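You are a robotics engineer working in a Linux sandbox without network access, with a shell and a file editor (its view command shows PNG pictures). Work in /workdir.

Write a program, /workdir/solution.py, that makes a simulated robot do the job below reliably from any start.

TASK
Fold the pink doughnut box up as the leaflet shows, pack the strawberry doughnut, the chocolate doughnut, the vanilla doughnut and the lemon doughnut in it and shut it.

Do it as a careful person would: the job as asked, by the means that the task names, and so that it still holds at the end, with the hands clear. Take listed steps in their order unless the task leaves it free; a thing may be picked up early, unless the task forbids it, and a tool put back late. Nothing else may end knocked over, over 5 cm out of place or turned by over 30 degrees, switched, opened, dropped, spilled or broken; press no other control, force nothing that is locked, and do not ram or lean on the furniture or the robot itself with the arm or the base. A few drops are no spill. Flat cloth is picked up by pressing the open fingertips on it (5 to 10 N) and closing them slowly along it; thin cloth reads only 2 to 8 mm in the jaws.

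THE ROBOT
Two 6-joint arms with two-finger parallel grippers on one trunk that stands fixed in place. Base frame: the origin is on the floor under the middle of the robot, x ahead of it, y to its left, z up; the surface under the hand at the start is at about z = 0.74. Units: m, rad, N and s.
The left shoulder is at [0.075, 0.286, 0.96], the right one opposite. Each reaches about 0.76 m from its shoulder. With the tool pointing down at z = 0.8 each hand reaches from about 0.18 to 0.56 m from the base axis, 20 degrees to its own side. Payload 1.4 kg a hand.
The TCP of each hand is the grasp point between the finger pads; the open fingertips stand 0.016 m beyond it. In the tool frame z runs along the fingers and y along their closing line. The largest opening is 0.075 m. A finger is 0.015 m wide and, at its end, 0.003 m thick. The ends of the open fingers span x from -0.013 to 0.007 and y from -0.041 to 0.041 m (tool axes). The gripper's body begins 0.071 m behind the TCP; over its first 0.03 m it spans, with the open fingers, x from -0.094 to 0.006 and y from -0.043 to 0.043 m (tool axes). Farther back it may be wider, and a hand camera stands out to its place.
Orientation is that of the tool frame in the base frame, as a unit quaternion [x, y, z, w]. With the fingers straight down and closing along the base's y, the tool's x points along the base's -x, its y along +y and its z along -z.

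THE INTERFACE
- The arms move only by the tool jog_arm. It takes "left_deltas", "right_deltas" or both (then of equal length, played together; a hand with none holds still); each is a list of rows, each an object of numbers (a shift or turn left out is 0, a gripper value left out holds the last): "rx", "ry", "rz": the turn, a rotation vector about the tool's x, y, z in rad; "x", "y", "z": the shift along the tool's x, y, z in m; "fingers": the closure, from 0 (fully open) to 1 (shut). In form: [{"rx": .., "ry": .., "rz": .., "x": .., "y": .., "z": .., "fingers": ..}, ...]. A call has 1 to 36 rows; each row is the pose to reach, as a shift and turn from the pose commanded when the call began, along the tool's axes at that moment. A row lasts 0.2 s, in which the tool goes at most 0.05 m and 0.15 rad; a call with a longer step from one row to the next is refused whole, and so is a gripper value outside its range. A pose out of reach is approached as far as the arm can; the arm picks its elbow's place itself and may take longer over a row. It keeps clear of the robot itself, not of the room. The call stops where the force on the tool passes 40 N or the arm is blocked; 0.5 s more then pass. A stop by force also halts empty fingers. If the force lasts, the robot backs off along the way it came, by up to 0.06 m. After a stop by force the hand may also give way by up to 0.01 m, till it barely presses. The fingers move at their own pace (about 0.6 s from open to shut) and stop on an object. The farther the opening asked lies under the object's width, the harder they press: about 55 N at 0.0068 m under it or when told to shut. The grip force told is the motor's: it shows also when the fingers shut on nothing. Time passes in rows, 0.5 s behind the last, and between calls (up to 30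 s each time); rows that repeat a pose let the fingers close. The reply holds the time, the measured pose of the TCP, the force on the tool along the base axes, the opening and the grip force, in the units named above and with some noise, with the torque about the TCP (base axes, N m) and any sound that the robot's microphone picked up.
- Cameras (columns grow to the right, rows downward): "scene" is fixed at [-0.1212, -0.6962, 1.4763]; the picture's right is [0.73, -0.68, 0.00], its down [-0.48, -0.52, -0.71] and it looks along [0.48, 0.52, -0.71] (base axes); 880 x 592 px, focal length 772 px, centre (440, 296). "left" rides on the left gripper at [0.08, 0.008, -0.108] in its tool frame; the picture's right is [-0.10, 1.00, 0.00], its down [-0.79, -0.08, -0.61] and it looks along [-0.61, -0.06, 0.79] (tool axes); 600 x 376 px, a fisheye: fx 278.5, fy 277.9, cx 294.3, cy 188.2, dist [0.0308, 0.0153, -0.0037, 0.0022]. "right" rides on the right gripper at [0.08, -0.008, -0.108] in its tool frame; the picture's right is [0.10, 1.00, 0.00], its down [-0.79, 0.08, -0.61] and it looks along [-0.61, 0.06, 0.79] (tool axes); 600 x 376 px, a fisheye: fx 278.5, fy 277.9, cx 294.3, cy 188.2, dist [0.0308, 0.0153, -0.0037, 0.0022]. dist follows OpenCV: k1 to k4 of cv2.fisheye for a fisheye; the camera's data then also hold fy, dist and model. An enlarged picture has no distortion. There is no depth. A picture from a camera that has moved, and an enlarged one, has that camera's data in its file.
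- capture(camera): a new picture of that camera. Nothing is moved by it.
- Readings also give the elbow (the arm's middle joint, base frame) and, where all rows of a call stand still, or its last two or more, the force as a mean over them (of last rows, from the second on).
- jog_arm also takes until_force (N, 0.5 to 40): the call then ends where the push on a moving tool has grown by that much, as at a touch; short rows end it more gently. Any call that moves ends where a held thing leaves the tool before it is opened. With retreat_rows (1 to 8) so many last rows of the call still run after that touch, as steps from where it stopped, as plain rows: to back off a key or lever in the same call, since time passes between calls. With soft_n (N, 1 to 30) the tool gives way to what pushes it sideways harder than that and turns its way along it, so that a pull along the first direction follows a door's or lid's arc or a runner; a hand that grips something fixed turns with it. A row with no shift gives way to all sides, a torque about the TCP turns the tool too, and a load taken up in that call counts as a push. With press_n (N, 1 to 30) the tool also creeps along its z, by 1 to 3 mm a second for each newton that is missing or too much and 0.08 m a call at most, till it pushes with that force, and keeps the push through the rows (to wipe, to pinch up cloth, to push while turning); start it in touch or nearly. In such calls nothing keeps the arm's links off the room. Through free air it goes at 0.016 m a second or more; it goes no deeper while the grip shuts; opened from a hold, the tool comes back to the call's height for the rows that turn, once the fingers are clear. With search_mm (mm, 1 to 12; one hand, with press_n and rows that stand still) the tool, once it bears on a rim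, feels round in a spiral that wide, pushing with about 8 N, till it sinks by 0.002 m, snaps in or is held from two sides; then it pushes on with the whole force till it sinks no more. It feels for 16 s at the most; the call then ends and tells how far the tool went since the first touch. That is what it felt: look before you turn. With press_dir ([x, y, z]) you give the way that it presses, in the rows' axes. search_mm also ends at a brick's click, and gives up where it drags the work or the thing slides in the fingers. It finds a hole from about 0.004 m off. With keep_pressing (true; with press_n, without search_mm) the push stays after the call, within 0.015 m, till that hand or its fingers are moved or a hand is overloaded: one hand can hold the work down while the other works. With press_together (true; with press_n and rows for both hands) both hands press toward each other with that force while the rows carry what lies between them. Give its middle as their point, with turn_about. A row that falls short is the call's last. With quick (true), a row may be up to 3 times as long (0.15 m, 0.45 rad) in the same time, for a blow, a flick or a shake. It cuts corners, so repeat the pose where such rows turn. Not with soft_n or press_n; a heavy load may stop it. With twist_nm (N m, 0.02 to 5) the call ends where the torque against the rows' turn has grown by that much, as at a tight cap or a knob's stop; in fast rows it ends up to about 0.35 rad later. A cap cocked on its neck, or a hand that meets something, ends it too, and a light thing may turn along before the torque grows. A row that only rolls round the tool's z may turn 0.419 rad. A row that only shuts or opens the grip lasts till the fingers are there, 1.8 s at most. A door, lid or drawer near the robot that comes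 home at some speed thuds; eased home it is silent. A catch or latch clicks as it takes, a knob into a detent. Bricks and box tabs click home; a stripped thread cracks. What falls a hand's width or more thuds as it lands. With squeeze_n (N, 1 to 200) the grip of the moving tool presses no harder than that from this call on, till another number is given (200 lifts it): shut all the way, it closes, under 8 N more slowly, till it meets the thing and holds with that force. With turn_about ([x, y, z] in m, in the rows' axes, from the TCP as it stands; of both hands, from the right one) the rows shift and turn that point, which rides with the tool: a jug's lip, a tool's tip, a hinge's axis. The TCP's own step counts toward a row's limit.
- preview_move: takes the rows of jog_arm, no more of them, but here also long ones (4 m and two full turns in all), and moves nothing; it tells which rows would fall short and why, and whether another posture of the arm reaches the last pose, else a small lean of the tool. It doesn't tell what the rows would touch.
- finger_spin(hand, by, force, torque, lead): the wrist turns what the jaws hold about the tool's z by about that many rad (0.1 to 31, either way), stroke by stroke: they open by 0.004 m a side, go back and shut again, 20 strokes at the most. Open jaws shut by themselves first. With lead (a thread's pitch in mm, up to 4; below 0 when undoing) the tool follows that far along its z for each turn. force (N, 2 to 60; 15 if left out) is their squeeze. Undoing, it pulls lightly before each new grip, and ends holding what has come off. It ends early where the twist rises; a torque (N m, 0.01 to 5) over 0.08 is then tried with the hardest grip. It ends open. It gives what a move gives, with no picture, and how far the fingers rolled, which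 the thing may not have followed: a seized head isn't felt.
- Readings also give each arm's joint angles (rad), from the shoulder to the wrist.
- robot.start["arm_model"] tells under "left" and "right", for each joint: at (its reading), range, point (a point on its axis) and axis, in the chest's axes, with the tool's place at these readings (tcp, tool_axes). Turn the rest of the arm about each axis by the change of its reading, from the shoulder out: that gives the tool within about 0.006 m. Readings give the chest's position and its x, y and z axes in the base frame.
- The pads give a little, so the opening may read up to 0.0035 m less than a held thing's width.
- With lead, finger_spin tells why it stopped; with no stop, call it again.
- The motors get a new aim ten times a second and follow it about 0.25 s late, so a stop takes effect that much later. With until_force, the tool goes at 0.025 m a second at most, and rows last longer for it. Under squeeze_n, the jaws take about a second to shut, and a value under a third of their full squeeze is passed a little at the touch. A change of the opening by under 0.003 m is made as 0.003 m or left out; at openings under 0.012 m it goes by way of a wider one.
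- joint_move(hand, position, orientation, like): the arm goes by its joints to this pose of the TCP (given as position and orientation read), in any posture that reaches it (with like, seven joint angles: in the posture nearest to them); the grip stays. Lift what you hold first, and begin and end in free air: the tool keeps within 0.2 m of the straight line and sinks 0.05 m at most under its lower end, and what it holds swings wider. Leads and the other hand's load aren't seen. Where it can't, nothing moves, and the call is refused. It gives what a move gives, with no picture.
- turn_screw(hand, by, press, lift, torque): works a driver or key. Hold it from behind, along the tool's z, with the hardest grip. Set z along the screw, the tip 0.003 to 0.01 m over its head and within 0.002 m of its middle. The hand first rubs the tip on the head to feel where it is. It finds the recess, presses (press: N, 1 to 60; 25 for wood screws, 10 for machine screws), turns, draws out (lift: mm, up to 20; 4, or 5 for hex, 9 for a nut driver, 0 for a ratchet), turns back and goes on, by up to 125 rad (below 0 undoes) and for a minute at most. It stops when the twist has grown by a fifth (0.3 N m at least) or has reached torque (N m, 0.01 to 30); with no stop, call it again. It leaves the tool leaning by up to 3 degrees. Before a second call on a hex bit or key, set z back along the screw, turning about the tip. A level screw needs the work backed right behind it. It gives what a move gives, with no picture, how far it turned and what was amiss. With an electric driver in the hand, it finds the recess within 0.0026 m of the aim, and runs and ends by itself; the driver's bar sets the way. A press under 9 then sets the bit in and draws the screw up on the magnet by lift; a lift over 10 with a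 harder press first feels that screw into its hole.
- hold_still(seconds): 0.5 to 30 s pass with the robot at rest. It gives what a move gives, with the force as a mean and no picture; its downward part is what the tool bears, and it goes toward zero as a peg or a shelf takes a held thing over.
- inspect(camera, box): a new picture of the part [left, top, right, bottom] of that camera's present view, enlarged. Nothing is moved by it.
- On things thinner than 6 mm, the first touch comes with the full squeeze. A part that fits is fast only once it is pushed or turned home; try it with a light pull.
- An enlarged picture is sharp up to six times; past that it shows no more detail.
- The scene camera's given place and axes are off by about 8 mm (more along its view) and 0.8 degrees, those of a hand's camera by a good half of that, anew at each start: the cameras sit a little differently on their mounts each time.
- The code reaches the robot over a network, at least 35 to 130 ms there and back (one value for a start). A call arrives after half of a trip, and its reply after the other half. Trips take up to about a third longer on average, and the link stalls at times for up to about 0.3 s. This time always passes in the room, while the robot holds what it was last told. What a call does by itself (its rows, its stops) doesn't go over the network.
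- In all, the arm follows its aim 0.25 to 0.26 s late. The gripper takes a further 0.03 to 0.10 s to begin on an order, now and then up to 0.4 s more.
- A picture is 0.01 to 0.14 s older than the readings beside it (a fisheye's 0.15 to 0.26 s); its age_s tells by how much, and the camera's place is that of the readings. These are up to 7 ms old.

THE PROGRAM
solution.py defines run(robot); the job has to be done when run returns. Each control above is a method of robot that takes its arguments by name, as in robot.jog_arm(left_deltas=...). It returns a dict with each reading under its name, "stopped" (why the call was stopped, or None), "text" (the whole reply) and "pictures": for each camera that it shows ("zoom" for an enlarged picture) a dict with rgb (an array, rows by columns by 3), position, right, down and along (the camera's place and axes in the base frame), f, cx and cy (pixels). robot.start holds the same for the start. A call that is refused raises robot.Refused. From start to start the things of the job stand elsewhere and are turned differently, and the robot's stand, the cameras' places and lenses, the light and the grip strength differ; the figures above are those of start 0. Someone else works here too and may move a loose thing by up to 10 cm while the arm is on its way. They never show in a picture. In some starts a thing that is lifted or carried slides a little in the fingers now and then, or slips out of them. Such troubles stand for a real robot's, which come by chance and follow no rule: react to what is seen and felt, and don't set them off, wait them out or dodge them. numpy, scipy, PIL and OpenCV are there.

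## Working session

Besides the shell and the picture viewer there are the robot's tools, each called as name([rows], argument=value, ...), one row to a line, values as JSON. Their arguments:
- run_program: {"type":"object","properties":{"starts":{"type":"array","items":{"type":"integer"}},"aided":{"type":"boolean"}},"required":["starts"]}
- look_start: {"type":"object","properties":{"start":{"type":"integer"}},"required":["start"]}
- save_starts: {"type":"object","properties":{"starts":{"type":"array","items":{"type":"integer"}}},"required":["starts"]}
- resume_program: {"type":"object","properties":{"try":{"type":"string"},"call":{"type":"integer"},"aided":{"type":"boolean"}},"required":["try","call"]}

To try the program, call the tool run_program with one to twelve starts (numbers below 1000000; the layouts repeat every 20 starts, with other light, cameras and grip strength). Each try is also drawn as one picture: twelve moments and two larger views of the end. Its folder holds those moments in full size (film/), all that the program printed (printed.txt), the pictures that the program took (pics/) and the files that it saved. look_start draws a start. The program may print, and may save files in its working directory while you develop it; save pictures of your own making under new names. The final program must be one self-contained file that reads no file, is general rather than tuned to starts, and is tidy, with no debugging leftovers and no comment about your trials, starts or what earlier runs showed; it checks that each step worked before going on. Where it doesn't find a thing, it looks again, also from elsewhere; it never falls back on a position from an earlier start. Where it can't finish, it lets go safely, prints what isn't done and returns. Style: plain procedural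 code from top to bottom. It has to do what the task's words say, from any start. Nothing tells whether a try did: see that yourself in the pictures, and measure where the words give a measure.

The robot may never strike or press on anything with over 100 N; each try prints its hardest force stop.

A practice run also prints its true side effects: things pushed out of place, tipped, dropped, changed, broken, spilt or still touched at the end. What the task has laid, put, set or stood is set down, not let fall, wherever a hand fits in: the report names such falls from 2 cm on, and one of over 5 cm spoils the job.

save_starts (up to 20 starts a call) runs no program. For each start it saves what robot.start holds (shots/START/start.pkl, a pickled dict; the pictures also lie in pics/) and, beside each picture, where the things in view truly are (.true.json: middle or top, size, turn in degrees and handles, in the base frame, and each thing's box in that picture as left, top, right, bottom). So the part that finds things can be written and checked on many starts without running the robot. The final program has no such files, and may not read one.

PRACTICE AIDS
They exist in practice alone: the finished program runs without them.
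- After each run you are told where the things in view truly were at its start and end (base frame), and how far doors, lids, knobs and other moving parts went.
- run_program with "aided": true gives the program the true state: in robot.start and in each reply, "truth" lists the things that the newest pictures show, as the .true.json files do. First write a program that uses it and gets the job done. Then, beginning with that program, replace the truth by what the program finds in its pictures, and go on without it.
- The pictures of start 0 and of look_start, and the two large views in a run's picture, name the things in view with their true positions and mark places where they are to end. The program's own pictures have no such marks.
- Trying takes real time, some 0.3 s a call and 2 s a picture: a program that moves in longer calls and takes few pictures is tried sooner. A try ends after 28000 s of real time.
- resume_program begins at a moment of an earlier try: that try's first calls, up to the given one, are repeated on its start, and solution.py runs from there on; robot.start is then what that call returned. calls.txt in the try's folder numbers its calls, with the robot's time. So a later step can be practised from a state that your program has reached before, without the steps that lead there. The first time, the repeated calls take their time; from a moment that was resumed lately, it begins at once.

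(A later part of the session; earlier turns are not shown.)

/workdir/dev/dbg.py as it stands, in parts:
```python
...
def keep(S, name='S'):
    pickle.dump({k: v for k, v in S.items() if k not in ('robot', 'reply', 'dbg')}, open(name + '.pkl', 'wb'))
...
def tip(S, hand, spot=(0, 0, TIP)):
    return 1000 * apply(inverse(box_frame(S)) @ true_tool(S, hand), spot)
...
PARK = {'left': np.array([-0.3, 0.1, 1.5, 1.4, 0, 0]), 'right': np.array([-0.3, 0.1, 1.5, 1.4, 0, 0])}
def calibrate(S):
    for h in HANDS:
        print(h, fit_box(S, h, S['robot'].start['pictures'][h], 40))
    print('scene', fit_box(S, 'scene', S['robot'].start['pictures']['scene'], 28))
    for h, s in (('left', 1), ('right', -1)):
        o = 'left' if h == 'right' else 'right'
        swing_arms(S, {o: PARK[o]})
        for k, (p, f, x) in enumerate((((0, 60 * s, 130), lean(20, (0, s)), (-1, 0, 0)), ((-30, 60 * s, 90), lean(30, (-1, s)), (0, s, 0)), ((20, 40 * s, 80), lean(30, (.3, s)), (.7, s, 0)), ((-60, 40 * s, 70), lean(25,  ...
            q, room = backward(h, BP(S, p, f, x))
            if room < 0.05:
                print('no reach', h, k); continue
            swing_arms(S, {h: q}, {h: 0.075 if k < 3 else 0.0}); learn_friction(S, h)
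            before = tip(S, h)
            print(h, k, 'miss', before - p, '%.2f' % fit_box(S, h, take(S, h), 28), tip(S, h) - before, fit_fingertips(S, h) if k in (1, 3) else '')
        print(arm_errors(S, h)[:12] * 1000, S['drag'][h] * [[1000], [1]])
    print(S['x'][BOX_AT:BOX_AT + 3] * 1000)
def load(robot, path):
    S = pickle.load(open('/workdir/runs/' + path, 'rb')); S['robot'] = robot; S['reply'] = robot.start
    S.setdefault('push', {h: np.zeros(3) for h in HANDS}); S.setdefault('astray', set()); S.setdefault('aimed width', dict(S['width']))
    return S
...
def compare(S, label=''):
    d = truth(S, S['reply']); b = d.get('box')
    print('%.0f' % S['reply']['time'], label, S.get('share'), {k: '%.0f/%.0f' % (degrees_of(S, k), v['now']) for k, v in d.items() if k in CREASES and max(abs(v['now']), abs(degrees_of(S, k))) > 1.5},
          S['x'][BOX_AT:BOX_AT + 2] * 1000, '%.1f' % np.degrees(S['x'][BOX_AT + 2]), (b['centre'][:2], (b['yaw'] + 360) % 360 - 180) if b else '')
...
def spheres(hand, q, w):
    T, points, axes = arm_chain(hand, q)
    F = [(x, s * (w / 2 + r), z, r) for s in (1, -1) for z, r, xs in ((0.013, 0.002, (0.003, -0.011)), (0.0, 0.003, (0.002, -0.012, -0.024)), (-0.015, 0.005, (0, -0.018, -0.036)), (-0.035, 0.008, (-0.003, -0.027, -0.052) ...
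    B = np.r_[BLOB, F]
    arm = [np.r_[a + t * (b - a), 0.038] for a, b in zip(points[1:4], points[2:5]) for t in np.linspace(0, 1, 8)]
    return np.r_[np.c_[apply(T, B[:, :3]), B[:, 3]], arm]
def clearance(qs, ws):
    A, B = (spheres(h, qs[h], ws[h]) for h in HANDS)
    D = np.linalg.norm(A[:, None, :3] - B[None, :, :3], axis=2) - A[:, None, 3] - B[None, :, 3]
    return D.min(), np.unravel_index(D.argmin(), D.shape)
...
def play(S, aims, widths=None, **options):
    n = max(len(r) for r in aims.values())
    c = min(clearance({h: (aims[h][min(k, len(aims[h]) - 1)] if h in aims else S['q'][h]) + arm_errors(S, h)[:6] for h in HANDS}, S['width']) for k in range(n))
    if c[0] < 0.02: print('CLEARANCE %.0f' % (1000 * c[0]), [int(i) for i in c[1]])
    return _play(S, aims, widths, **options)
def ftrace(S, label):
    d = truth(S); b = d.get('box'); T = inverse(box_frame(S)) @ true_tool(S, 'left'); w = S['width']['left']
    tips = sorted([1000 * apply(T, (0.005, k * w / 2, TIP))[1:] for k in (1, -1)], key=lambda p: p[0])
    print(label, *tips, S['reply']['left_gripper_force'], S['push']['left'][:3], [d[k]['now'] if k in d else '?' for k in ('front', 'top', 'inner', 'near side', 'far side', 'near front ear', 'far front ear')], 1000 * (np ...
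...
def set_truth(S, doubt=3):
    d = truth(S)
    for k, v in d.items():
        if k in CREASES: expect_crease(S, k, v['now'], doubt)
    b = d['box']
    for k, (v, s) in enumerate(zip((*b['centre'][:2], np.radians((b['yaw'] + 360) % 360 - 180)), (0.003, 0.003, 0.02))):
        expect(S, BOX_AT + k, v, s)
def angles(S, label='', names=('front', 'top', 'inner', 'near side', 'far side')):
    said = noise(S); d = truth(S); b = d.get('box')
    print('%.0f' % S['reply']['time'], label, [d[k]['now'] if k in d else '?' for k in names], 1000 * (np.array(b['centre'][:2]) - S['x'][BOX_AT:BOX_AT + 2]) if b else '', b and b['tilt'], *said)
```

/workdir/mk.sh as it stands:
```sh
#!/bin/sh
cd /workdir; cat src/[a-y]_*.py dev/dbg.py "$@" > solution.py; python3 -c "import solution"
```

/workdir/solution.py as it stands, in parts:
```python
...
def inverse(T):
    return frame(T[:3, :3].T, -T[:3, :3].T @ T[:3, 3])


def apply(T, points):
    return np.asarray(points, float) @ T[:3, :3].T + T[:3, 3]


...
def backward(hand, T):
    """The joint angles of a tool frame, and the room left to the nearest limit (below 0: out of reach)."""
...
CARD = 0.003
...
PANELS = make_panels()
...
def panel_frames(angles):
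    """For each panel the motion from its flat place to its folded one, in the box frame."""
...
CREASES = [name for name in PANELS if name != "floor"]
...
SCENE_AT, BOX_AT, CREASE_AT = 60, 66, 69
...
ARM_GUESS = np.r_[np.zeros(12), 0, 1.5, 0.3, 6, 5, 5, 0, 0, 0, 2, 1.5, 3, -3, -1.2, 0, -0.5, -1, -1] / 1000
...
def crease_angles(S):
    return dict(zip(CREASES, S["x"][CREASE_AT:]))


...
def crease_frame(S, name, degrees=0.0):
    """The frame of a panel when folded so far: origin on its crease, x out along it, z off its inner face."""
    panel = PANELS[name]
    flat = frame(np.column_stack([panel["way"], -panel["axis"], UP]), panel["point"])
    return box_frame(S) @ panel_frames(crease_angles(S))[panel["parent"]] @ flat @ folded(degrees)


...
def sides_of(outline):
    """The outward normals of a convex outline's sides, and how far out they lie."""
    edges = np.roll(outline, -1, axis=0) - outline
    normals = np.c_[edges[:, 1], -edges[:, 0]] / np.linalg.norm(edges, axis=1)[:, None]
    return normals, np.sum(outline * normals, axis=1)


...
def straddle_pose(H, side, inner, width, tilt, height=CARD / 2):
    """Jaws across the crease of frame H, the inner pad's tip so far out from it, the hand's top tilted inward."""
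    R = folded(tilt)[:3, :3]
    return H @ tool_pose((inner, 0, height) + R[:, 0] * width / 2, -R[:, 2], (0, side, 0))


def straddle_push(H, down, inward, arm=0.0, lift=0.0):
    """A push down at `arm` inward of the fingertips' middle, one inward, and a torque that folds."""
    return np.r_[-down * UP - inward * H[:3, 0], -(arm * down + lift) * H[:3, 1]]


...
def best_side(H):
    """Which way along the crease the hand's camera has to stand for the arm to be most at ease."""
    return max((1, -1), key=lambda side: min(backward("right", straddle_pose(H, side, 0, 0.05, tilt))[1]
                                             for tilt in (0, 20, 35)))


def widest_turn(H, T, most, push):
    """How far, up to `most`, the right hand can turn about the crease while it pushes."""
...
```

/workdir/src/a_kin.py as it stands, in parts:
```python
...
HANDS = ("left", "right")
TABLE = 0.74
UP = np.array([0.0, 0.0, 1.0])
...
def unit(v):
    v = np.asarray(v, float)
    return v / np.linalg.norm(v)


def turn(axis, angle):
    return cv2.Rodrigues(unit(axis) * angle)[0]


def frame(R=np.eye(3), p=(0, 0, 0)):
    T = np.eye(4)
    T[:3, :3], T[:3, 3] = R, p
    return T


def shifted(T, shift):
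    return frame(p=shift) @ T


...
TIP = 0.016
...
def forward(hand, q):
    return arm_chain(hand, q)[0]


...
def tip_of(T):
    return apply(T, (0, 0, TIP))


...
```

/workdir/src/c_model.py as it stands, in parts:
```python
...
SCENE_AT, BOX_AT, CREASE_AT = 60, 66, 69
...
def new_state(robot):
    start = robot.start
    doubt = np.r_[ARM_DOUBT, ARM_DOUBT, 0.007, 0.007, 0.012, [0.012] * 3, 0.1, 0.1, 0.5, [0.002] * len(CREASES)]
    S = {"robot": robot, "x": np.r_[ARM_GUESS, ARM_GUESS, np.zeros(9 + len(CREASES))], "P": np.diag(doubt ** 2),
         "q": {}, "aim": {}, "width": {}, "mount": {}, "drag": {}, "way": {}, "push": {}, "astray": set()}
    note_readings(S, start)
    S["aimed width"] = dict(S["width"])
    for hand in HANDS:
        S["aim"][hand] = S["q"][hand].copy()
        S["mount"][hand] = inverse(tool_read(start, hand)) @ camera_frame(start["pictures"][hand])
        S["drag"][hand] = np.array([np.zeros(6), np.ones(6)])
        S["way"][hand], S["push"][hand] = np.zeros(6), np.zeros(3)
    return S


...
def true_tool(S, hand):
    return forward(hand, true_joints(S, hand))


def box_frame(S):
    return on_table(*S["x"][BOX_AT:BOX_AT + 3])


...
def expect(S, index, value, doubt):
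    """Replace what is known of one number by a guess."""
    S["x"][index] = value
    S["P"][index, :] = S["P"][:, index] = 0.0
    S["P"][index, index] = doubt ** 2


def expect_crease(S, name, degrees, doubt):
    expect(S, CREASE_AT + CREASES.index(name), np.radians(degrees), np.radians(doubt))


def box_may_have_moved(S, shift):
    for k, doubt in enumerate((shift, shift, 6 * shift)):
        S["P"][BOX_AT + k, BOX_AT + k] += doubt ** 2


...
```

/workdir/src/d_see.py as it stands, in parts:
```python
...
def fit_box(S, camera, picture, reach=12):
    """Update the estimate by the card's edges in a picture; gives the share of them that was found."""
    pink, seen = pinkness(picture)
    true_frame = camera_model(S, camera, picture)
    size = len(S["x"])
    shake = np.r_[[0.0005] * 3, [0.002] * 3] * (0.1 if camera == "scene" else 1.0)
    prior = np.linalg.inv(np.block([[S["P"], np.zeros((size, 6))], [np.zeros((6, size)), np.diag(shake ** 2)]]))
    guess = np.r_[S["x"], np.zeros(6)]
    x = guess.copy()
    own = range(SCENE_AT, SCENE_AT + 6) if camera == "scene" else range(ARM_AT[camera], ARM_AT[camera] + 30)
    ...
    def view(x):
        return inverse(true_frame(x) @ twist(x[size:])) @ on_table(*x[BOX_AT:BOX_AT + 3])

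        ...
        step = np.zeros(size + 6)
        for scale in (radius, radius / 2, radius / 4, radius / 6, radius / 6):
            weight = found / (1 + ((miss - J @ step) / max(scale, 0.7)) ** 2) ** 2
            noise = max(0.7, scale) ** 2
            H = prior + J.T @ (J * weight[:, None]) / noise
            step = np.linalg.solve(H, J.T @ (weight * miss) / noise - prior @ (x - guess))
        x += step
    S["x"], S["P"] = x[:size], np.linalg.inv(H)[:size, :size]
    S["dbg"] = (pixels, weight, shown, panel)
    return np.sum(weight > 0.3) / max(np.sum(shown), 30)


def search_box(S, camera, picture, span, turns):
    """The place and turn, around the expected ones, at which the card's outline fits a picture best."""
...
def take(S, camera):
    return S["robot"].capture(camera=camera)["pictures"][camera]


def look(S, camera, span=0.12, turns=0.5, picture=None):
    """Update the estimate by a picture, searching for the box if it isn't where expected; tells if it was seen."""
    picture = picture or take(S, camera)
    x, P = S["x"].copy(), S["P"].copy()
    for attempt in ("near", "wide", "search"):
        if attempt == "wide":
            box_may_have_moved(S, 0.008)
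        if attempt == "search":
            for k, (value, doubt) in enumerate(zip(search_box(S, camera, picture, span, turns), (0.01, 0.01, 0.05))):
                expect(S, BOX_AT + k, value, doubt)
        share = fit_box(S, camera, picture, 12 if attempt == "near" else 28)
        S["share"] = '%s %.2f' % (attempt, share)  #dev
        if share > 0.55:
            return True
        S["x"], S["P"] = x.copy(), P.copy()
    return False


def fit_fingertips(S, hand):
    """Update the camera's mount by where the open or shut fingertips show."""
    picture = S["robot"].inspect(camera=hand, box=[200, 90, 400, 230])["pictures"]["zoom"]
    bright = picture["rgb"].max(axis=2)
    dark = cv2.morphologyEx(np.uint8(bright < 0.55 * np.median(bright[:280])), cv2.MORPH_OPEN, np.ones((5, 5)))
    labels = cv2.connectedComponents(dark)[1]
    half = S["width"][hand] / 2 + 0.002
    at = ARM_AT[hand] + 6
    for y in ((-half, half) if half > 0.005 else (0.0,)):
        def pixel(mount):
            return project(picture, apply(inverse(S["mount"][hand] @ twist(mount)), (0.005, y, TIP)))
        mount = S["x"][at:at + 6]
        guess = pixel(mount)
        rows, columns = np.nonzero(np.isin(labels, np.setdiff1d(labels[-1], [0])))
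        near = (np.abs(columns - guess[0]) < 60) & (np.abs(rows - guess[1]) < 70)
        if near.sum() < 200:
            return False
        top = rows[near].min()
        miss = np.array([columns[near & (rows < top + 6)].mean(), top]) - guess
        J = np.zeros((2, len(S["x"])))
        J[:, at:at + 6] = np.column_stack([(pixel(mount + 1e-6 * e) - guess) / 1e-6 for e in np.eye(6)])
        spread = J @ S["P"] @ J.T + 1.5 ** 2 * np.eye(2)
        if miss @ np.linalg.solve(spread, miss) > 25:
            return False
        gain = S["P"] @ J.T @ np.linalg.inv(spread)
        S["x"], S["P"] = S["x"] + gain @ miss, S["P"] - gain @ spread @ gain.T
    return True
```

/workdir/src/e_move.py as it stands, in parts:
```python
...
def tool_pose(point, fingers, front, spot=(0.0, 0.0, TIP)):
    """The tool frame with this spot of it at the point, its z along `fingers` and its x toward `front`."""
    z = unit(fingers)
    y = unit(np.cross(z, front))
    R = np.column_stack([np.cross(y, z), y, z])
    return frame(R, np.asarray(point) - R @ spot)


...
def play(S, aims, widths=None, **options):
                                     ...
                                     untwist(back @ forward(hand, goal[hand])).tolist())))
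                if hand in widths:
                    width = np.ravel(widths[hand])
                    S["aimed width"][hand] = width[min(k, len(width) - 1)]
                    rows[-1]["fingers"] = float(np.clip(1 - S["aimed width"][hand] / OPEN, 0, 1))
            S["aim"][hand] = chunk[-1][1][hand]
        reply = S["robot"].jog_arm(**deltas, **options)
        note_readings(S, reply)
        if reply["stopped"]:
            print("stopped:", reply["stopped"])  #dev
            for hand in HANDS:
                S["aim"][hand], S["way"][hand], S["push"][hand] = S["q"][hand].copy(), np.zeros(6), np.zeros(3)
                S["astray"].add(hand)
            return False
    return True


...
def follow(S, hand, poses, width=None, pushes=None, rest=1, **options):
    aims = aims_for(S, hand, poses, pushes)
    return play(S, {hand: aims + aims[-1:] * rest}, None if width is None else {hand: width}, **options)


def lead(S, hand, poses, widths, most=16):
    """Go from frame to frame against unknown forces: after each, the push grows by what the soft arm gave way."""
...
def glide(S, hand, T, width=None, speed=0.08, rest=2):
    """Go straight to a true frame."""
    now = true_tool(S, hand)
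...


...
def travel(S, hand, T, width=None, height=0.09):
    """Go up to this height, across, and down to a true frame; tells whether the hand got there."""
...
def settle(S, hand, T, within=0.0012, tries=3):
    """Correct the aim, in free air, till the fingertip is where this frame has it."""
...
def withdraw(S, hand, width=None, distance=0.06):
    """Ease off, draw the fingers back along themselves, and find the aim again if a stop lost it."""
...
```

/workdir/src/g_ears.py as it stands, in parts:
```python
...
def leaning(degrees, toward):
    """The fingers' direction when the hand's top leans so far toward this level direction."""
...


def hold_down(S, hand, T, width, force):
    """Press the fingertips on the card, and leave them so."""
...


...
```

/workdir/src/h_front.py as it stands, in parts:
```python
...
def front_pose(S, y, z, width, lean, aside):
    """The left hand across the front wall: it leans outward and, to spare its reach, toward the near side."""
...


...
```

resume_program(try="036_start2", call=257, aided=true)

```text
start 2: the program ran to its end; ended at 476 s after 27 calls; force stops 0; side effects: none; picture: runs/038_start2/film.png
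truly, at the start (base frame, m): pink doughnut box middle [0.439, -0.141, 0.741], turned 176.0 degrees; strawberry doughnut middle [0.399, 0.247, 0.755], turned 175.0 degrees; pink doughnut box inside top [0.439, -0.143, 0.743], turned 176.0 degrees; chocolate doughnut middle [0.392, 0.162, 0.755], turned -114.0 degrees; vanilla doughnut middle [0.484, 0.241, 0.754], turned -44.0 degrees; lemon doughnut middle [0.477, 0.156, 0.755], turned 25.0 degrees; pink doughnut box right side middle [0.324, -0.133, 0.741], turned to 0.0 degrees (shut 90.0, open 0.0); doughnut tray middle [0.438, 0.201, 0.745], turned -94.0 degrees; pink doughnut box right front ear middle [0.333, -0.01, 0.741], turned to -0.0 degrees (shut 90.0, open 0.0); pink doughnut box right back ear middle [0.315, -0.252, 0.741], turned to 0.0 degrees (shut 90.0, open 0.0); pink doughnut box inner wall middle [0.452, 0.034, 0.741], turned to 0.0 degrees (shut 90.0, open 0.0); pink doughnut box front wall middle [0.448, -0.021, 0.741], turned to -0.0 degrees (shut 90.0, open 0.0); pink doughnut box wall top middle [0.45, 0.007, 0.741], turned to 0.0 degrees (shut 90.0, open 0.0); pink doughnut box back wall middle [0.43, -0.261, 0.741], turned to 0.0 degrees (shut 90.0, open 0.0); pink doughnut box left side middle [0.555, -0.149, 0.741], turned to 0.0 degrees (shut 90.0, open 0.0); pink doughnut box right lid wing middle [0.316, -0.372, 0.741], turned to 0.0 degrees (shut 90.0, open 0.0)
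truly, at the end (base frame, m): pink doughnut box middle [0.338, -0.241, 0.742], turned -180.0 degrees; strawberry doughnut middle [0.399, 0.247, 0.755], turned 175.0 degrees; pink doughnut box inside top [0.338, -0.242, 0.743], turned -180.0 degrees; chocolate doughnut middle [0.392, 0.162, 0.755], turned -114.0 degrees; vanilla doughnut middle [0.484, 0.241, 0.754], turned -44.0 degrees; lemon doughnut middle [0.477, 0.156, 0.755], turned 25.0 degrees; pink doughnut box wall top middle [0.337, -0.147, 0.791], turned to 74.0 degrees (shut 90.0, open 0.0); pink doughnut box inner wall middle [0.337, -0.151, 0.768], turned to 104.9 degrees (shut 90.0, open 0.0); pink doughnut box front wall middle [0.337, -0.144, 0.766], turned to 89.7 degrees (shut 90.0, open 0.0); pink doughnut box right front ear middle [0.274, -0.147, 0.766], turned to 89.6 degrees (shut 90.0, open 0.0); pink doughnut box left front ear middle [0.4, -0.147, 0.766], turned to 89.6 degrees (shut 90.0, open 0.0); pink doughnut box back wall middle [0.338, -0.361, 0.742], turned to -0.0 degrees (shut 90.0, open 0.0); pink doughnut box right back ear middle [0.273, -0.334, 0.766], turned to 89.4 degrees (shut 90.0, open 0.0); pink doughnut box left back ear middle [0.403, -0.334, 0.766], turned to 90.1 degrees (shut 90.0, open 0.0); pink doughnut box lid middle [0.338, -0.477, 0.741], turned to 0.0 degrees (shut 90.0, open 0.0); pink doughnut box right side middle [0.245, -0.241, 0.766], turned to 88.5 degrees (shut 90.0, open 0.0)
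truly, parts that move: pink doughnut box right side turns from 90 (shut) to 0 (open) degrees: 0 at the start, 0 to 88.8 on the way, 88.5 at the end; pink doughnut box right front ear turns from 90 (shut) to 0 (open) degrees: -0 at the start, -0 to 89.6 on the way, 89.6 at the end; pink doughnut box right back ear turns from 90 (shut) to 0 (open) degrees: 0 at the start, 0 to 89.4 on the way, 89.4 at the end; pink doughnut box inner wall turns from 90 (shut) to 0 (open) degrees: 0 at the start, 0 to 107.5 on the way, 104.9 at the end; pink doughnut box front wall turns from 90 (shut) to 0 (open) degrees: -0 at the start, -0 to 90.6 on the way, 89.7 at the end; pink doughnut box wall top turns from 90 (shut) to 0 (open) degrees: 0 at the start, 0 to 78.5 on the way, 74 at the end; pink doughnut box back wall turns from 90 (shut) to 0 (open) degrees: 0 at the start, 0 to 0 on the way, -0 at the end; pink doughnut box left side turns from 90 (shut) to 0 (open) degrees: 0 at the start, 0 to 88.8 on the way, 88.5 at the end
(array([-1.1,  0.9,  1.2,  0.6,  0.2, -0.5]), np.float64(0.7350119583793273))
457  near 0.98 {'top': '71/71', 'inner': '108/108', 'front': '90/90', 'near front ear': '90/90', 'far front ear': '90/90', 'near back ear': '89/89', 'far back ear': '90/90', 'near side': '89/88'} [ 339.6 -243.2] -0.0 ([0.338, -0.241], 0.0)
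[-2.2 97.1 51.7] [-0.8, 2.4, 6.4]
464 3 [89.8, 72.1, 106.6, 88.4, 88.4] [-1.6  2.2] 0
[-2.8 96.1 52.9] [-1.1, 0.7, 9.8]
466 8 [89.8, 72.1, 106.6, 88.4, 88.4] [-1.6  2.2] 0
[-1.2 94.7 53.5] [-0.8, 1.3, 13.3]
467 12 [90.5, 73.8, 105.0, 88.6, 88.6] [-1.6  2.2] 0
[-0.7 94.8 53.9] [-4.0, 5.4, 19.1]
469 16 [90.5, 76.1, 102.8, 88.7, 88.7] [-1.6  2.2] 0
[-1.1 94.6 54.6] [-3.4, 5.0, 22.6]
470 20 [90.5, 77.4, 101.6, 88.7, 88.7] [-1.6  2.2] 0
[-2.3 97.4 50. ] [-3.0, 3.4, 27.1]
472 24 [90.6, 78.2, 100.8, 88.8, 88.8] [-1.6  2.2] 0
stopped: stopped in row 3 (left hand): the arm was blocked (hand on something outside); the commanded pose is now the measured one
[-2.2 96.9 48.7] [-0.6, 1.0, 6.6]
473 28 [90.5, 78.5, 100.5, 88.8, 88.8] [-1.6  2.2] 0 stops so far: 1 stopped in row 3 (left hand): the arm was blocked (hand on something outside); the commanded pose is now the measured one
476 left off [89.7, 74.0, 104.9, 88.5, 88.5] [-1.6  2.2] 0 stops so far: 1
```

```bash
cd /workdir && cat > dev/exp24.py <<'EOF'
def run(robot):
    S = load(robot, '038_start2/S.pkl')
    set_truth(S)
    travel(S, 'left', forward('left', PARK['left']))
    def pose(z, y=0.091): return box_frame(S) @ tool_pose((0.0, y, z), leaning(12, (0, -1)), (0, -1, 0), (-0.003, 0, TIP))
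    travel(S, 'right', pose(0.07, 0.06), 0.07, height=0.08)
    set_truth(S); look(S, 'right'); compare(S)
    robot.inspect(camera='right', box=[200, 100, 400, 230])
    travel(S, 'right', pose(0.062), 0.03, height=0.06); settle(S, 'right', pose(0.060))
    for f in (3, 10, 16, 22, 28, 33):
        follow(S, 'right', [pose(0.051)] * 3, pushes=[-f * UP] * 3); print(tip(S, 'right'), S['reply']['right_wrist_force']); angles(S, f)
    withdraw(S, 'right'); angles(S, 'off')
    travel(S, 'right', box_frame(S) @ tool_pose((0.03, 0.06, 0.03), leaning(25, (0, -1)), (0, -1, 0)), 0.07, height=0.06)
    robot.inspect(camera='right', box=[200, 100, 400, 230])
    keep(S)
EOF
./mk.sh dev/exp24.py; tail -1 runs/038_start2/calls.txt
```

```text
284 476.4 s capture
```

resume_program(try="038_start2", call=284, aided=true)

```text
start 2: the program ran to its end; ended at 505 s after 28 calls; force stops 0; side effects: none; picture: runs/039_start2/film.png
truly, at the start (base frame, m): pink doughnut box middle [0.439, -0.141, 0.741], turned 176.0 degrees; strawberry doughnut middle [0.399, 0.247, 0.755], turned 175.0 degrees; pink doughnut box inside top [0.439, -0.143, 0.743], turned 176.0 degrees; chocolate doughnut middle [0.392, 0.162, 0.755], turned -114.0 degrees; vanilla doughnut middle [0.484, 0.241, 0.754], turned -44.0 degrees; lemon doughnut middle [0.477, 0.156, 0.755], turned 25.0 degrees; pink doughnut box right side middle [0.324, -0.133, 0.741], turned to 0.0 degrees (shut 90.0, open 0.0); doughnut tray middle [0.438, 0.201, 0.745], turned -94.0 degrees; pink doughnut box right front ear middle [0.333, -0.01, 0.741], turned to -0.0 degrees (shut 90.0, open 0.0); pink doughnut box right back ear middle [0.315, -0.252, 0.741], turned to 0.0 degrees (shut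 90.0, open 0.0); pink doughnut box inner wall middle [0.452, 0.034, 0.741], turned to 0.0 degrees (shut 90.0, open 0.0); pink doughnut box front wall middle [0.448, -0.021, 0.741], turned to -0.0 degrees (shut 90.0, open 0.0); pink doughnut box wall top middle [0.45, 0.007, 0.741], turned to 0.0 degrees (shut 90.0, open 0.0); pink doughnut box back wall middle [0.43, -0.261, 0.741], turned to 0.0 degrees (shut 90.0, open 0.0); pink doughnut box left side middle [0.555, -0.149, 0.741], turned to 0.0 degrees (shut 90.0, open 0.0); pink doughnut box right lid wing middle [0.316, -0.372, 0.741], turned to 0.0 degrees (shut 90.0, open 0.0)
truly, at the end (base frame, m): pink doughnut box middle [0.338, -0.241, 0.742], turned -180.0 degrees; strawberry doughnut middle [0.399, 0.247, 0.755], turned 175.0 degrees; pink doughnut box inside top [0.338, -0.242, 0.743], turned -180.0 degrees; chocolate doughnut middle [0.392, 0.162, 0.755], turned -114.0 degrees; vanilla doughnut middle [0.484, 0.241, 0.754], turned -44.0 degrees; lemon doughnut middle [0.477, 0.156, 0.755], turned 25.0 degrees; pink doughnut box wall top middle [0.337, -0.147, 0.79], turned to 84.9 degrees (shut 90.0, open 0.0); pink doughnut box inner wall middle [0.337, -0.151, 0.766], turned to 94.2 degrees (shut 90.0, open 0.0); pink doughnut box left front ear middle [0.4, -0.147, 0.766], turned to 89.6 degrees (shut 90.0, open 0.0); pink doughnut box front wall middle [0.337, -0.144, 0.766], turned to 89.4 degrees (shut 90.0, open 0.0); pink doughnut box left side middle [0.43, -0.24, 0.766], turned to 89.0 degrees (shut 90.0, open 0.0); pink doughnut box right side middle [0.246, -0.241, 0.766], turned to 89.0 degrees (shut 90.0, open 0.0); pink doughnut box left back ear middle [0.403, -0.334, 0.766],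 turned to 90.0 degrees (shut 90.0, open 0.0); pink doughnut box right back ear middle [0.273, -0.334, 0.766], turned to 89.4 degrees (shut 90.0, open 0.0); pink doughnut box back wall middle [0.338, -0.361, 0.742], turned to -0.0 degrees (shut 90.0, open 0.0); pink doughnut box lid middle [0.338, -0.477, 0.741], turned to 0.0 degrees (shut 90.0, open 0.0)
truly, parts that move: pink doughnut box right side turns from 90 (shut) to 0 (open) degrees: 0 at the start, 0 to 89 on the way, 89 at the end; pink doughnut box right front ear turns from 90 (shut) to 0 (open) degrees: -0 at the start, -0 to 90.4 on the way, 89.6 at the end; pink doughnut box right back ear turns from 90 (shut) to 0 (open) degrees: 0 at the start, 0 to 89.4 on the way, 89.4 at the end; pink doughnut box inner wall turns from 90 (shut) to 0 (open) degrees: 0 at the start, 0 to 107.5 on the way, 94.2 at the end; pink doughnut box front wall turns from 90 (shut) to 0 (open) degrees: -0 at the start, -0 to 90.6 on the way, 89.4 at the end; pink doughnut box wall top turns from 90 (shut) to 0 (open) degrees: 0 at the start, 0 to 85.2 on the way, 84.9 at the end; pink doughnut box back wall turns from 90 (shut) to 0 (open) degrees: 0 at the start, 0 to 0 on the way, -0 at the end; pink doughnut box left side turns from 90 (shut) to 0 (open) degrees: 0 at the start, 0 to 89 on the way, 89 at the end
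486  near 0.97 {'top': '74/74', 'inner': '105/105', 'front': '91/90', 'far front ear': '90/90', 'near side': '89/88', 'far side': '89/88', 'near back ear': '89/89', 'far back ear': '90/90'} [ 338.7 -242.1] -0.1 ([0.338, -0.241], 0.0)
[-3.3 84.6 50.9] [-2.0, -0.3, 5.8]
493 3 [89.7, 74.5, 104.3, 88.5, 88.5] [-0.7  1.1] 0 stops so far: 1
[-3.5 84.2 50.5] [-2.4, -1.5, 12.2]
494 10 [89.6, 74.7, 104.2, 88.5, 88.5] [-0.7  1.1] 0 stops so far: 1
[-4.1 84.1 49.8] [-1.8, -1.1, 17.7]
496 16 [89.5, 80.7, 98.3, 88.7, 88.7] [-0.7  1.1] 0 heard: click, click stops so far: 1
[-4.6 84.  49.6] [-1.0, -0.7, 21.5]
498 22 [89.5, 80.7, 98.3, 88.7, 88.7] [-0.7  1.1] 0 stops so far: 1
[-7.4 82.8 46.7] [-0.2, -2.5, 25.6]
499 28 [89.5, 81.9, 97.2, 88.8, 88.8] [-0.7  1.1] 0 stops so far: 1
[-7.7 82.4 45.4] [-1.3, -2.5, 28.3]
501 33 [89.5, 85.2, 95.3, 88.9, 88.9] [-0.7  1.1] 0 stops so far: 1
503 off [89.4, 84.9, 94.2, 89.0, 89.0] [-0.7  1.1] 0 stops so far: 1
```

```bash
cd /workdir
cat > /tmp/t.py <<'EOF'
from solution import *
def mk(x, y):
    S = {'x': np.r_[ARM_GUESS, ARM_GUESS, np.zeros(6), x, y, 0, np.zeros(len(CREASES))]}
    return S
for x, y in ((0.35, -0.18), (0.35, -0.25), (0.35, -0.30), (0.37, -0.18), (0.37, -0.30), (0.33,-0.16), (0.40, -0.16)):
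    S = mk(x, y); out = []
    for name in ('near wing', 'far wing', 'flap'):
        H = crease_frame(S, name); r = []
        for side in (1, -1):
            T = straddle_pose(H, side, -CARD / 2, CARD, 0, 0.013)
            r.append('%.2f/%d' % (backward('right', T)[1], widest_turn(H, T, 66, straddle_push(H, 3, 0, lift=0.2))))
        out.append((name, best_side(H), r))
    print(x, y, out)
EOF
python3 /tmp/t.py; tail -1 runs/039_start2/calls.txt; python3 -c "
import pickle
L=pickle.load(open('runs/039_start2/log.pkl','rb'))
print([(e['reply']['time'],e['reply'].get('heard')) for e in L if 'heard' in e['reply']])"
```

```text
0.35 -0.18 [('near wing', -1, ['0.13/54', '0.64/50']), ('far wing', 1, ['0.79/64', '0.28/58']), ('flap', -1, ['-0.40/20', '0.83/66'])]
0.35 -0.25 [('near wing', -1, ['-0.14/52', '0.85/46']), ('far wing', 1, ['0.69/66', '0.11/62']), ('flap', -1, ['-0.26/20', '0.72/66'])]
0.35 -0.3 [('near wing', -1, ['-0.29/50', '0.94/44']), ('far wing', 1, ['0.59/66', '0.00/66']), ('flap', -1, ['-0.18/20', '0.60/66'])]
0.37 -0.18 [('near wing', -1, ['0.16/50', '0.71/48']), ('far wing', 1, ['0.73/66', '0.29/58']), ('flap', -1, ['-0.44/20', '0.78/66'])]
0.37 -0.3 [('near wing', -1, ['-0.24/46', '0.92/40']), ('far wing', 1, ['0.53/66', '0.02/66']), ('flap', -1, ['-0.21/20', '0.54/66'])]
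0.33 -0.16 [('near wing', -1, ['0.20/58', '0.52/56']), ('far wing', 1, ['0.84/62', '0.33/54']), ('flap', -1, ['-0.41/20', '0.90/66'])]
0.4 -0.16 [('near wing', -1, ['0.27/46', '0.77/44']), ('far wing', 1, ['0.66/66', '0.35/62']), ('flap', -1, ['-0.54/20', '0.74/66'])]
312 505.2 s inspect
[(495.9, 'click, click')]
```

```bash
cd /workdir
cat > dev/geo.py <<'EOF'
from solution import *
def mk(x, y, **deg):
    S = {'x': np.r_[ARM_GUESS, ARM_GUESS, np.zeros(6), x, y, 0, np.zeros(len(CREASES))]}
    for k in ('near side', 'far side', 'near front ear', 'far front ear', 'near back ear', 'far back ear', 'front', 'top', 'inner'): deg.setdefault(k.replace(' ', '_'), 89.5)
    for k, v in deg.items(): S['x'][CREASE_AT + CREASES.index(k.replace('_', ' '))] = np.radians(v)
    return S
def setdeg(S, k, v): S['x'][CREASE_AT + CREASES.index(k)] = np.radians(v)
def hand_points(w):
    P = []
    for z in np.arange(0.016, -0.072, -0.004):
        t = np.interp(-z, [-0.016, -0.007, 0, 0.012, 0.028, 0.048, 0.071], [0.0017, 0.0032, 0.0044, 0.0069, 0.0135, 0.022, 0.028])
        lo = np.interp(-z, [-0.016, 0.071], [-0.010, -0.094])
        for x in np.linspace(lo, 0.005, 8):
            for s in (1, -1): P += [(x, s * w / 2, z), (x, s * (w / 2 + t * (0.4 + 0.6 * (x - lo) / (0.005 - lo))), z)]
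    P += [(x, y, z) for x in np.linspace(-0.094, 0.006, 8) for y in np.linspace(-0.058, 0.058, 9) for z in (-0.071, -0.1)]
    P += [(0.082 + a, b, -0.113 + c) for a in (-0.02, 0.02) for b in (-0.02, 0.02) for c in (-0.02, 0.02)]
    return np.array(P)
def card_gap(S, T, w, names):
    """least distance from the hand to these panels (below 0: it passes through)"""
    P = apply(inverse(box_frame(S)) @ T, hand_points(w)); F = panel_frames(crease_angles(S)); out = {}
    for n in names:
        L = apply(inverse(F[n]), P); normals, offsets = sides_of(PANELS[n]['outline'])
        d2 = (L[:, :2] @ normals.T - offsets).max(axis=1); dz = L[:, 2] - CARD / 2
        ins = d2 < 0
        if ins.any() and dz[ins].min() < 0 < dz[ins].max(): out[n] = -min(-dz[ins].min(), dz[ins].max()) - CARD / 2
        else: out[n] = np.hypot(np.maximum(d2, 0), dz).min() - CARD / 2
    return out
EOF
cat > /tmp/t.py <<'EOF'
from dev.geo import *
def wing_grip(S, name, side, degrees, slant, d=0.03, s=0.146):
    F = crease_frame(S, name, degrees)
    up = 1 if name.startswith('near') else -1      # F's y toward the lid's end
    g = np.radians(slant)
    return F @ tool_pose((d, up * (s - 0.0905), 0), (-np.sin(g), -up * np.cos(g), 0), (side, 0, 0), (-0.002, 0, TIP))
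for y in (-0.12, -0.2):
  for name in ('far wing', 'near wing'):
    for b, l in ((40, 8), (48, 14), (58, 22)):
        S = mk(0.35, y, back=b, lid=l, flap=19)
        res = []
        for side in (1, -1):
            for slant in (-15, 0, 15, 30, 45, 60):
                ok = []
                for a in range(0, 161, 10):
                    setdeg(S, name, a)
                    T = wing_grip(S, name, side, a, slant)
                    g = card_gap(S, T, 0.003, ('lid',))['lid']
                    ok.append('#' if backward('right', T)[1] > 0.06 and g > 0.001 else ('c' if backward('right', T)[1] > 0.06 else '.'))
                if ''.join(ok).count('#') > 5: res.append('%+d/%d %s' % (side, slant, ''.join(ok)))
        print(y, name, b + l, ' | '.join(res))
EOF
python3 /tmp/t.py
```

```text
-0.12 far wing 48 +1/30 ........########c | +1/45 ........######### | +1/60 ........######### | -1/-15 #######.......... | -1/60 ........######...
-0.12 far wing 62 +1/30 ........########c | +1/45 ........######### | +1/60 .........######## | -1/-15 ##########....... | -1/0 ..#########......
-0.12 far wing 80 +1/30 .........#######c | +1/45 ..........####### | +1/60 ...........###### | -1/-15 ############..... | -1/0 #############.... | -1/15 ........######...
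-0.12 near wing 48 +1/15 ###########cccccc | +1/30 ###############.. | +1/45 #############.... | +1/60 #############.... | -1/15 .........#######c | -1/30 #.......######... | -1/45 #.....########... | -1/60 #...#########....
-0.12 near wing 62 +1/15 ###########ccc... | +1/30 #############.... | +1/45 ############..... | +1/60 ##########....... | -1/0 ........#######cc | -1/15 .......#########c | -1/30 .....##########.. | -1/45 #...#########.... | -1/60 ...#########.....
-0.12 near wing 80 +1/15 ###########...... | +1/30 #########........ | +1/45 ########......... | -1/-15 .......######cccc | -1/0 .....##########cc | -1/15 ....############c | -1/30 ..###########.... | -1/45 .#########....... | -1/60 .########........
-0.2 far wing 48 +1/30 ........########c | +1/45 ........######### | +1/60 ........#########
-0.2 far wing 62 +1/30 ........########c | +1/45 ........######### | +1/60 ........######### | -1/-15 ######...........
-0.2 far wing 80 +1/30 ........########c | +1/45 .........######## | +1/60 ..........####### | -1/-15 ###########...... | -1/0 ...#########.....
-0.2 near wing 48 +1/15 ###########ccc... | +1/30 ##############... | +1/45 #############.... | +1/60 #############.... | -1/45 ##.......####.... | -1/60 ##......#####....
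-0.2 near wing 62 +1/15 ###########ccccc. | +1/30 ##############... | +1/45 #############.... | +1/60 ############..... | -1/15 .........#######. | -1/30 #.......######... | -1/45 #......######.... | -1/60 ##....#######....
-0.2 near wing 80 +1/15 ###########cc.... | +1/30 ############..... | +1/45 ##########....... | +1/60 ########......... | -1/0 ........#######cc | -1/15 ......##########c | -1/30 .....#########... | -1/45 #...########..... | -1/60 #..########......
```

```bash
cd /workdir && python3 - <<'EOF'
import re
s=open('dev/dbg.py').read()
s=s.replace("arm = [np.r_[a + t * (b - a), 0.038] for a, b in zip(points[1:4], points[2:5]) for t in np.linspace(0, 1, 8)]","arm = [np.r_[a + t * (b - a), r] for a, b, r in zip(points[1:4], points[2:5], (0.066, 0.056, 0.042)) for t in np.linspace(0, 1, 8)]")
open('dev/dbg.py','w').write(s)
EOF
./mk.sh dev/exp24.py; cat > /tmp/t.py <<'EOF'
from dev.geo import *
import itertools
for x0, y0, aside in ((0.35, -0.18, 35), (0.37, -0.25, 35), (0.35, -0.30, 45), (0.37, -0.30, 45)):
  S = mk(x0, y0); B = box_frame(S); print(x0, y0)
  for xl in (0, -0.02, -0.035):
    TL = shifted(front_pose(S, 0.087, 0.004, 0.0115, 0, aside), (xl, 0, 0)); ql, rl = backward('left', TL)
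    res = []
    for X, lx, ly, az in itertools.product((0.05, 0.065), (0, 10, 20), (10, 18), (235, 250, 270)):
        f = unit((-np.tan(np.radians(lx)), np.tan(np.radians(ly)), -1))
        T = B @ tool_pose((X, 0.092, 0.053), f, (np.cos(np.radians(az)), np.sin(np.radians(az)), 0))
        q, room = backward('right', T)
        c = clearance({'left': ql, 'right': q}, {'left': 0.012, 'right': 0.0})
        res.append((round(1000 * c[0]), X, lx, ly, az, round(room, 2), [int(i) for i in c[1]]))
    print('  ', xl, '%.2f' % rl, 'gap to near side %.0f' % (1000 * card_gap(S, TL, 0.012, ['near side'])['near side']), sorted([r for r in res if r[5] > 0.15], reverse=True)[:3])
EOF
python3 /tmp/t.py
```

```text
0.35 -0.18
   0 1.00 gap to near side -52 [(40, 0.065, 20, 18, 235, np.float64(0.22), [4, 14]), (33, 0.065, 20, 18, 250, np.float64(0.24), [4, 14]), (27, 0.065, 20, 10, 270, np.float64(0.18), [62, 57])]
   -0.02 0.99 gap to near side -72 [(46, 0.065, 20, 18, 250, np.float64(0.24), [62, 53]), (44, 0.065, 20, 18, 270, np.float64(0.29), [4, 14]), (44, 0.05, 20, 18, 235, np.float64(0.29), [4, 14])]
   -0.035 0.98 gap to near side -76 [(52, 0.065, 20, 18, 270, np.float64(0.29), [62, 53]), (51, 0.05, 20, 18, 250, np.float64(0.31), [4, 14]), (50, 0.065, 10, 18, 235, np.float64(0.52), [3, 0])]
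0.37 -0.25
   0 0.53 gap to near side -52 [(26, 0.065, 20, 18, 270, np.float64(0.23), [4, 14]), (24, 0.05, 20, 18, 235, np.float64(0.23), [62, 53]), (23, 0.065, 10, 18, 235, np.float64(0.47), [4, 14])]
   -0.02 0.60 gap to near side -72 [(40, 0.065, 10, 18, 235, np.float64(0.47), [62, 52]), (33, 0.065, 10, 18, 250, np.float64(0.49), [4, 14]), (32, 0.065, 10, 10, 250, np.float64(0.43), [62, 57])]
   -0.035 0.65 gap to near side -76 [(40, 0.05, 10, 18, 235, np.float64(0.52), [3, 0]), (39, 0.065, 10, 18, 270, np.float64(0.53), [4, 14]), (38, 0.065, 10, 18, 250, np.float64(0.49), [62, 52])]
0.35 -0.3
   0 0.26 gap to near side -84 [(31, 0.065, 10, 18, 250, np.float64(0.54), [62, 51]), (31, 0.05, 10, 18, 235, np.float64(0.56), [4, 14]), (29, 0.065, 10, 18, 270, np.float64(0.57), [4, 14])]
   -0.02 0.33 gap to near side -84 [(33, 0.065, 0, 18, 250, np.float64(0.8), [62, 50]), (31, 0.065, 0, 18, 235, np.float64(0.78), [62, 50]), (31, 0.05, 0, 18, 235, np.float64(0.82), [4, 14])]
   -0.035 0.37 gap to near side -69 [(28, 0.065, 0, 18, 270, np.float64(0.69), [62, 49]), (28, 0.05, 0, 18, 270, np.float64(0.7), [4, 14]), (28, 0.05, 0, 18, 250, np.float64(0.84), [62, 49])]
0.37 -0.3
   0 0.17 gap to near side -84 [(32, 0.065, 10, 18, 250, np.float64(0.48), [62, 51]), (31, 0.05, 10, 18, 235, np.float64(0.51), [4, 14]), (29, 0.065, 10, 18, 270, np.float64(0.52), [4, 14])]
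   -0.02 0.26 gap to near side -84 [(37, 0.065, 0, 18, 235, np.float64(0.73), [62, 50]), (36, 0.065, 0, 18, 250, np.float64(0.76), [4, 14]), (35, 0.065, 0, 10, 250, np.float64(0.72), [62, 50])]
   -0.035 0.31 gap to near side -69 [(35, 0.065, 0, 18, 270, np.float64(0.68), [62, 50]), (35, 0.05, 0, 18, 250, np.float64(0.79), [62, 50]), (32, 0.05, 0, 18, 235, np.float64(0.77), [62, 50])]
```

```bash
cd /workdir && python3 - <<'EOF'
s=open('src/d_see.py').read()
s=s.replace('''    """Update the estimate by the card's edges in a picture; gives the share of them that was found."""''','''    """Update the estimate by the card's edges in a picture; counts each panel's rim points: found, and in view."""''')
s=s.replace('''    S["dbg"] = (pixels, weight, shown, panel)
    return np.sum(weight > 0.3) / max(np.sum(shown), 30)
''','''    S["dbg"] = (pixels, weight, shown, panel)  #dev
    return np.array([np.bincount(panel[chosen], minlength=len(PANELS)) for chosen in (weight > 0.3, shown)])


def share_found(counts, name=None, least=30):
    """The share of the rim points in view that were found: of the whole box, or of one panel."""
    found, shown = counts.sum(axis=1) if name is None else counts[:, list(PANELS).index(name)]
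    return found / max(shown, least)
''')
a=s.index('def look(S, camera'); b=s.index('def fit_fingertips')
s=s[:a]+'''def best_fit(S, camera, picture, guesses):
    """Fit the picture from each guess, an estimate with its covariance, and keep the fit with the most support."""
    fits = []
    for x, P in guesses:
        S["x"], S["P"] = x.copy(), P.copy()
        counts = fit_box(S, camera, picture, 28)
        fits.append((counts[0].sum() - 0.4 * counts[1].sum(), counts, S["x"], S["P"]))
    counts, S["x"], S["P"] = max(fits, key=lambda fit: fit[0])[1:]
    return counts


def other_angles(S, x, P, name):
    """Guesses that differ in the angle of one crease."""
    for degrees in range(0, 150, 10 if name in ("back", "lid") else 20):
        S["x"], S["P"] = x.copy(), P.copy()
        expect_crease(S, name, degrees, 12)
        yield S["x"], S["P"]


def look(S, camera, *panels, span=0.12, turns=0.5, picture=None):
    """Update the estimate by a picture, searching where it doesn't fit; tells if the box and these panels showed."""
    picture = picture or take(S, camera)
    x, P = S["x"].copy(), S["P"].copy()
    for attempt in ("near", "wide", "search"):
        if attempt == "wide":
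            box_may_have_moved(S, 0.008)
        if attempt == "search":
            for k, (value, doubt) in enumerate(zip(search_box(S, camera, picture, span, turns), (0.01, 0.01, 0.05))):
                expect(S, BOX_AT + k, value, doubt)
        guess = S["x"].copy(), S["P"].copy()
        counts = fit_box(S, camera, picture, 12 if attempt == "near" else 28)
        for name in panels:
            if share_found(counts, name, 8) < 0.7:
                counts = best_fit(S, camera, picture, [guess] + list(other_angles(S, *guess, name)))
                guess[0][CREASE_AT:] = S["x"][CREASE_AT:]
                attempt += ' ' + name  #dev
        S["share"] = '%s %.2f' % (attempt, share_found(counts)) + ''.join(' %d/%d' % tuple(counts[:, list(PANELS).index(n)]) for n in panels)  #dev
        if share_found(counts) > 0.55:
            return all(share_found(counts, name, 8) > 0.5 for name in panels)
        S["x"], S["P"] = x.copy(), P.copy()
    return False


'''+s[b:]
open('src/d_see.py','w').write(s)

s=open('src/e_move.py').read()
s=s.replace('''        if reply["stopped"]:
            print("stopped:", reply["stopped"])  #dev
            for hand in HANDS:
                S["aim"][hand], S["way"][hand], S["push"][hand] = S["q"][hand].copy(), np.zeros(6), np.zeros(3)
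                S["astray"].add(hand)
            return False
''','''        S["clicks"] += str(reply.get("heard")).count("click")
        if reply["stopped"] or "out of reach" in reply["text"]:
            print("stopped:", reply["stopped"])  #dev
            for hand in HANDS if reply["stopped"] else aims:
                S["aim"][hand], S["way"][hand], S["push"][hand] = S["q"][hand].copy(), np.zeros(6), np.zeros(3)
                S["astray"].add(hand)
            return False
''')
open('src/e_move.py','w').write(s)
s=open('src/c_model.py').read()
s=s.replace('''"way": {}, "push": {}, "astray": set()}''','''"way": {}, "push": {}, "astray": set(),
         "clicks": 0}''')
open('src/c_model.py','w').write(s)
s=open('dev/dbg.py').read()
s=s.replace("S.setdefault('astray', set());","S.setdefault('astray', set()); S.setdefault('clicks', 0);")
s=s.replace("print(h, fit_box(S, h, S['robot'].start['pictures'][h], 40))","print(h, share_found(fit_box(S, h, S['robot'].start['pictures'][h], 40)))").replace("print('scene', fit_box(S, 'scene', S['robot'].start['pictures']['scene'], 28))","print('scene', share_found(fit_box(S, 'scene', S['robot'].start['pictures']['scene'], 28)))").replace("'%.2f' % fit_box(S, h, take(S, h), 28)","'%.2f' % share_found(fit_box(S, h, take(S, h), 28))")
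open('dev/dbg.py','w').write(s)
EOF
cat > src/h_front.py <<'EOF'


# ---------------------------------------------------------------- the front wall

# The left hand's way over the front wall: its inner fingertip's y and z and its opening in mm, and its lean in degrees.
SWEEP = np.array([(206, 4, 0, 40), (186, 4, 0, 40), (184, 17, 0, 40), (179, 35, 0, 40), (168, 52, 0, 40),
                  (153, 65, 0, 40), (137, 74, 10, 40), (120, 80, 22, 40), (101, 84, 35, 40), (84, 83, 47, 40),
                  (73, 76, 55, 40), (66, 66, 56, 40), (62, 55, 53, 32)], float)
# And on down, astride the wall, with the downward push in N.
DESCENT = np.array([(63, 43, 46, 22, 6), (65, 31, 39, 12, 9), (68, 21, 34, 4, 12), (71, 12, 30, 0, 14),
                    (76, 5, 24, 0, 15), (82, 4, 17, 0, 12), (87, 4, 11.5, 0, 8)], float)


def front_pose(S, y, z, width, lean):
    """The left hand across the front wall (in mm): it leans outward or, to spare its reach, toward the near side."""
    aside = np.interp(S["x"][BOX_AT + 1], (-0.3, -0.26), (45, 35)) * (1 - lean / 40)
    T = tool_pose((-0.02, y / 1000, z / 1000), leaning(lean, (0, 1)), (-1, 0, 0), (0, 0, 0))
    corner = np.array([0.005, -np.sign(T[1, 1]) * width / 2000, TIP])
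    return box_frame(S) @ T @ frame(turn((0, -1, 0), np.radians(aside))) @ frame(p=-corner)


def halved(stations):
    """The stations after the first, with one more between each two."""
    steps = np.arange(0.5, len(stations) - 0.9, 0.5)
    return np.column_stack([np.interp(steps, range(len(stations)), column) for column in stations.T])


def sweep_front(S):
    """Lift the front wall by its lip, curl its inner wall over the ears, and end astride both."""
    if not travel(S, "left", front_pose(S, 206, 35, 0, 40), 0.0):
        return False
    box_may_have_moved(S, 0.002)
    look(S, "left")
    compare(S, 'front')  #dev
    stations = halved(SWEEP)
    if not (glide(S, "left", front_pose(S, *SWEEP[0]))
            and lead(S, "left", [front_pose(S, *station) for station in stations], stations[:, 2] / 1000)):
        return False
    ftrace(S, 'roof')  #dev
    for *station, down in DESCENT:
        follow(S, "left", [front_pose(S, *station)] * 2, station[2] / 1000, [-down * UP] * 2)
        ftrace(S, station)  #dev
    for name, degrees, doubt in (("front", 90.5, 1), ("top", 52, 8), ("inner", 122, 3),
                                 ("near side", 87.5, 1), ("far side", 87.5, 1)):
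        expect_crease(S, name, degrees, doubt)
    return tip_of(true_tool(S, "left"))[2] < TABLE + 0.015


def press_tabs(S):
    """Press on the front wall's top with the right hand till both tabs have clicked."""
    def pose(y, z):
        return box_frame(S) @ tool_pose((0.06, y, z), (-0.18, 0.25, -1), (-0.34, -0.94, 0), (-0.003, 0, TIP))

    S["clicks"] = 0
    travel(S, "right", pose(0.03, 0.075), 0.0, height=0.07)
    for _ in range(3):
        glide(S, "right", pose(0.092, 0.075))
        box_may_have_moved(S, 0.002)
        look(S, "right")
        compare(S, 'press')  #dev
        glide(S, "right", pose(0.093, 0.063))
        settle(S, "right", pose(0.093, 0.061))
        for force in (4, 12, 20, 27):
            if not follow(S, "right", [pose(0.093, 0.052)] * 3, pushes=[-force * UP] * 3):
                break
            print(force, tip(S, 'right'), S['reply']['right_wrist_force'], end=' '); angles(S)  #dev
        if S["clicks"] < 2 and "right" not in S["astray"]:
            play(S, {"left": [S["aim"]["left"]] * 6}, {"left": [0.006] * 3 + [0.0125]})
            angles(S, 'squeezed')  #dev
        withdraw(S, "right", distance=0.025)
        if S["clicks"] >= 2:
            break
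    travel(S, "right", pose(-0.05, 0.1), height=0.07)
    return S["clicks"] >= 2


def hold_floor(S):
    T = box_frame(S) @ tool_pose((0, -0.05, CARD), leaning(25, (0, -1)), (0, -1, 0))
    return hold_down(S, "right", T, 0.07, 22)
EOF
cat > dev/exp25.py <<'EOF'
def run(robot):
    S = load(robot, '030_start2/S.pkl')
    print(sweep_front(S))
    print(press_tabs(S))
    angles(S, 'end')
    keep(S)
EOF
./mk.sh dev/exp25.py
```

```text
(no output)
```

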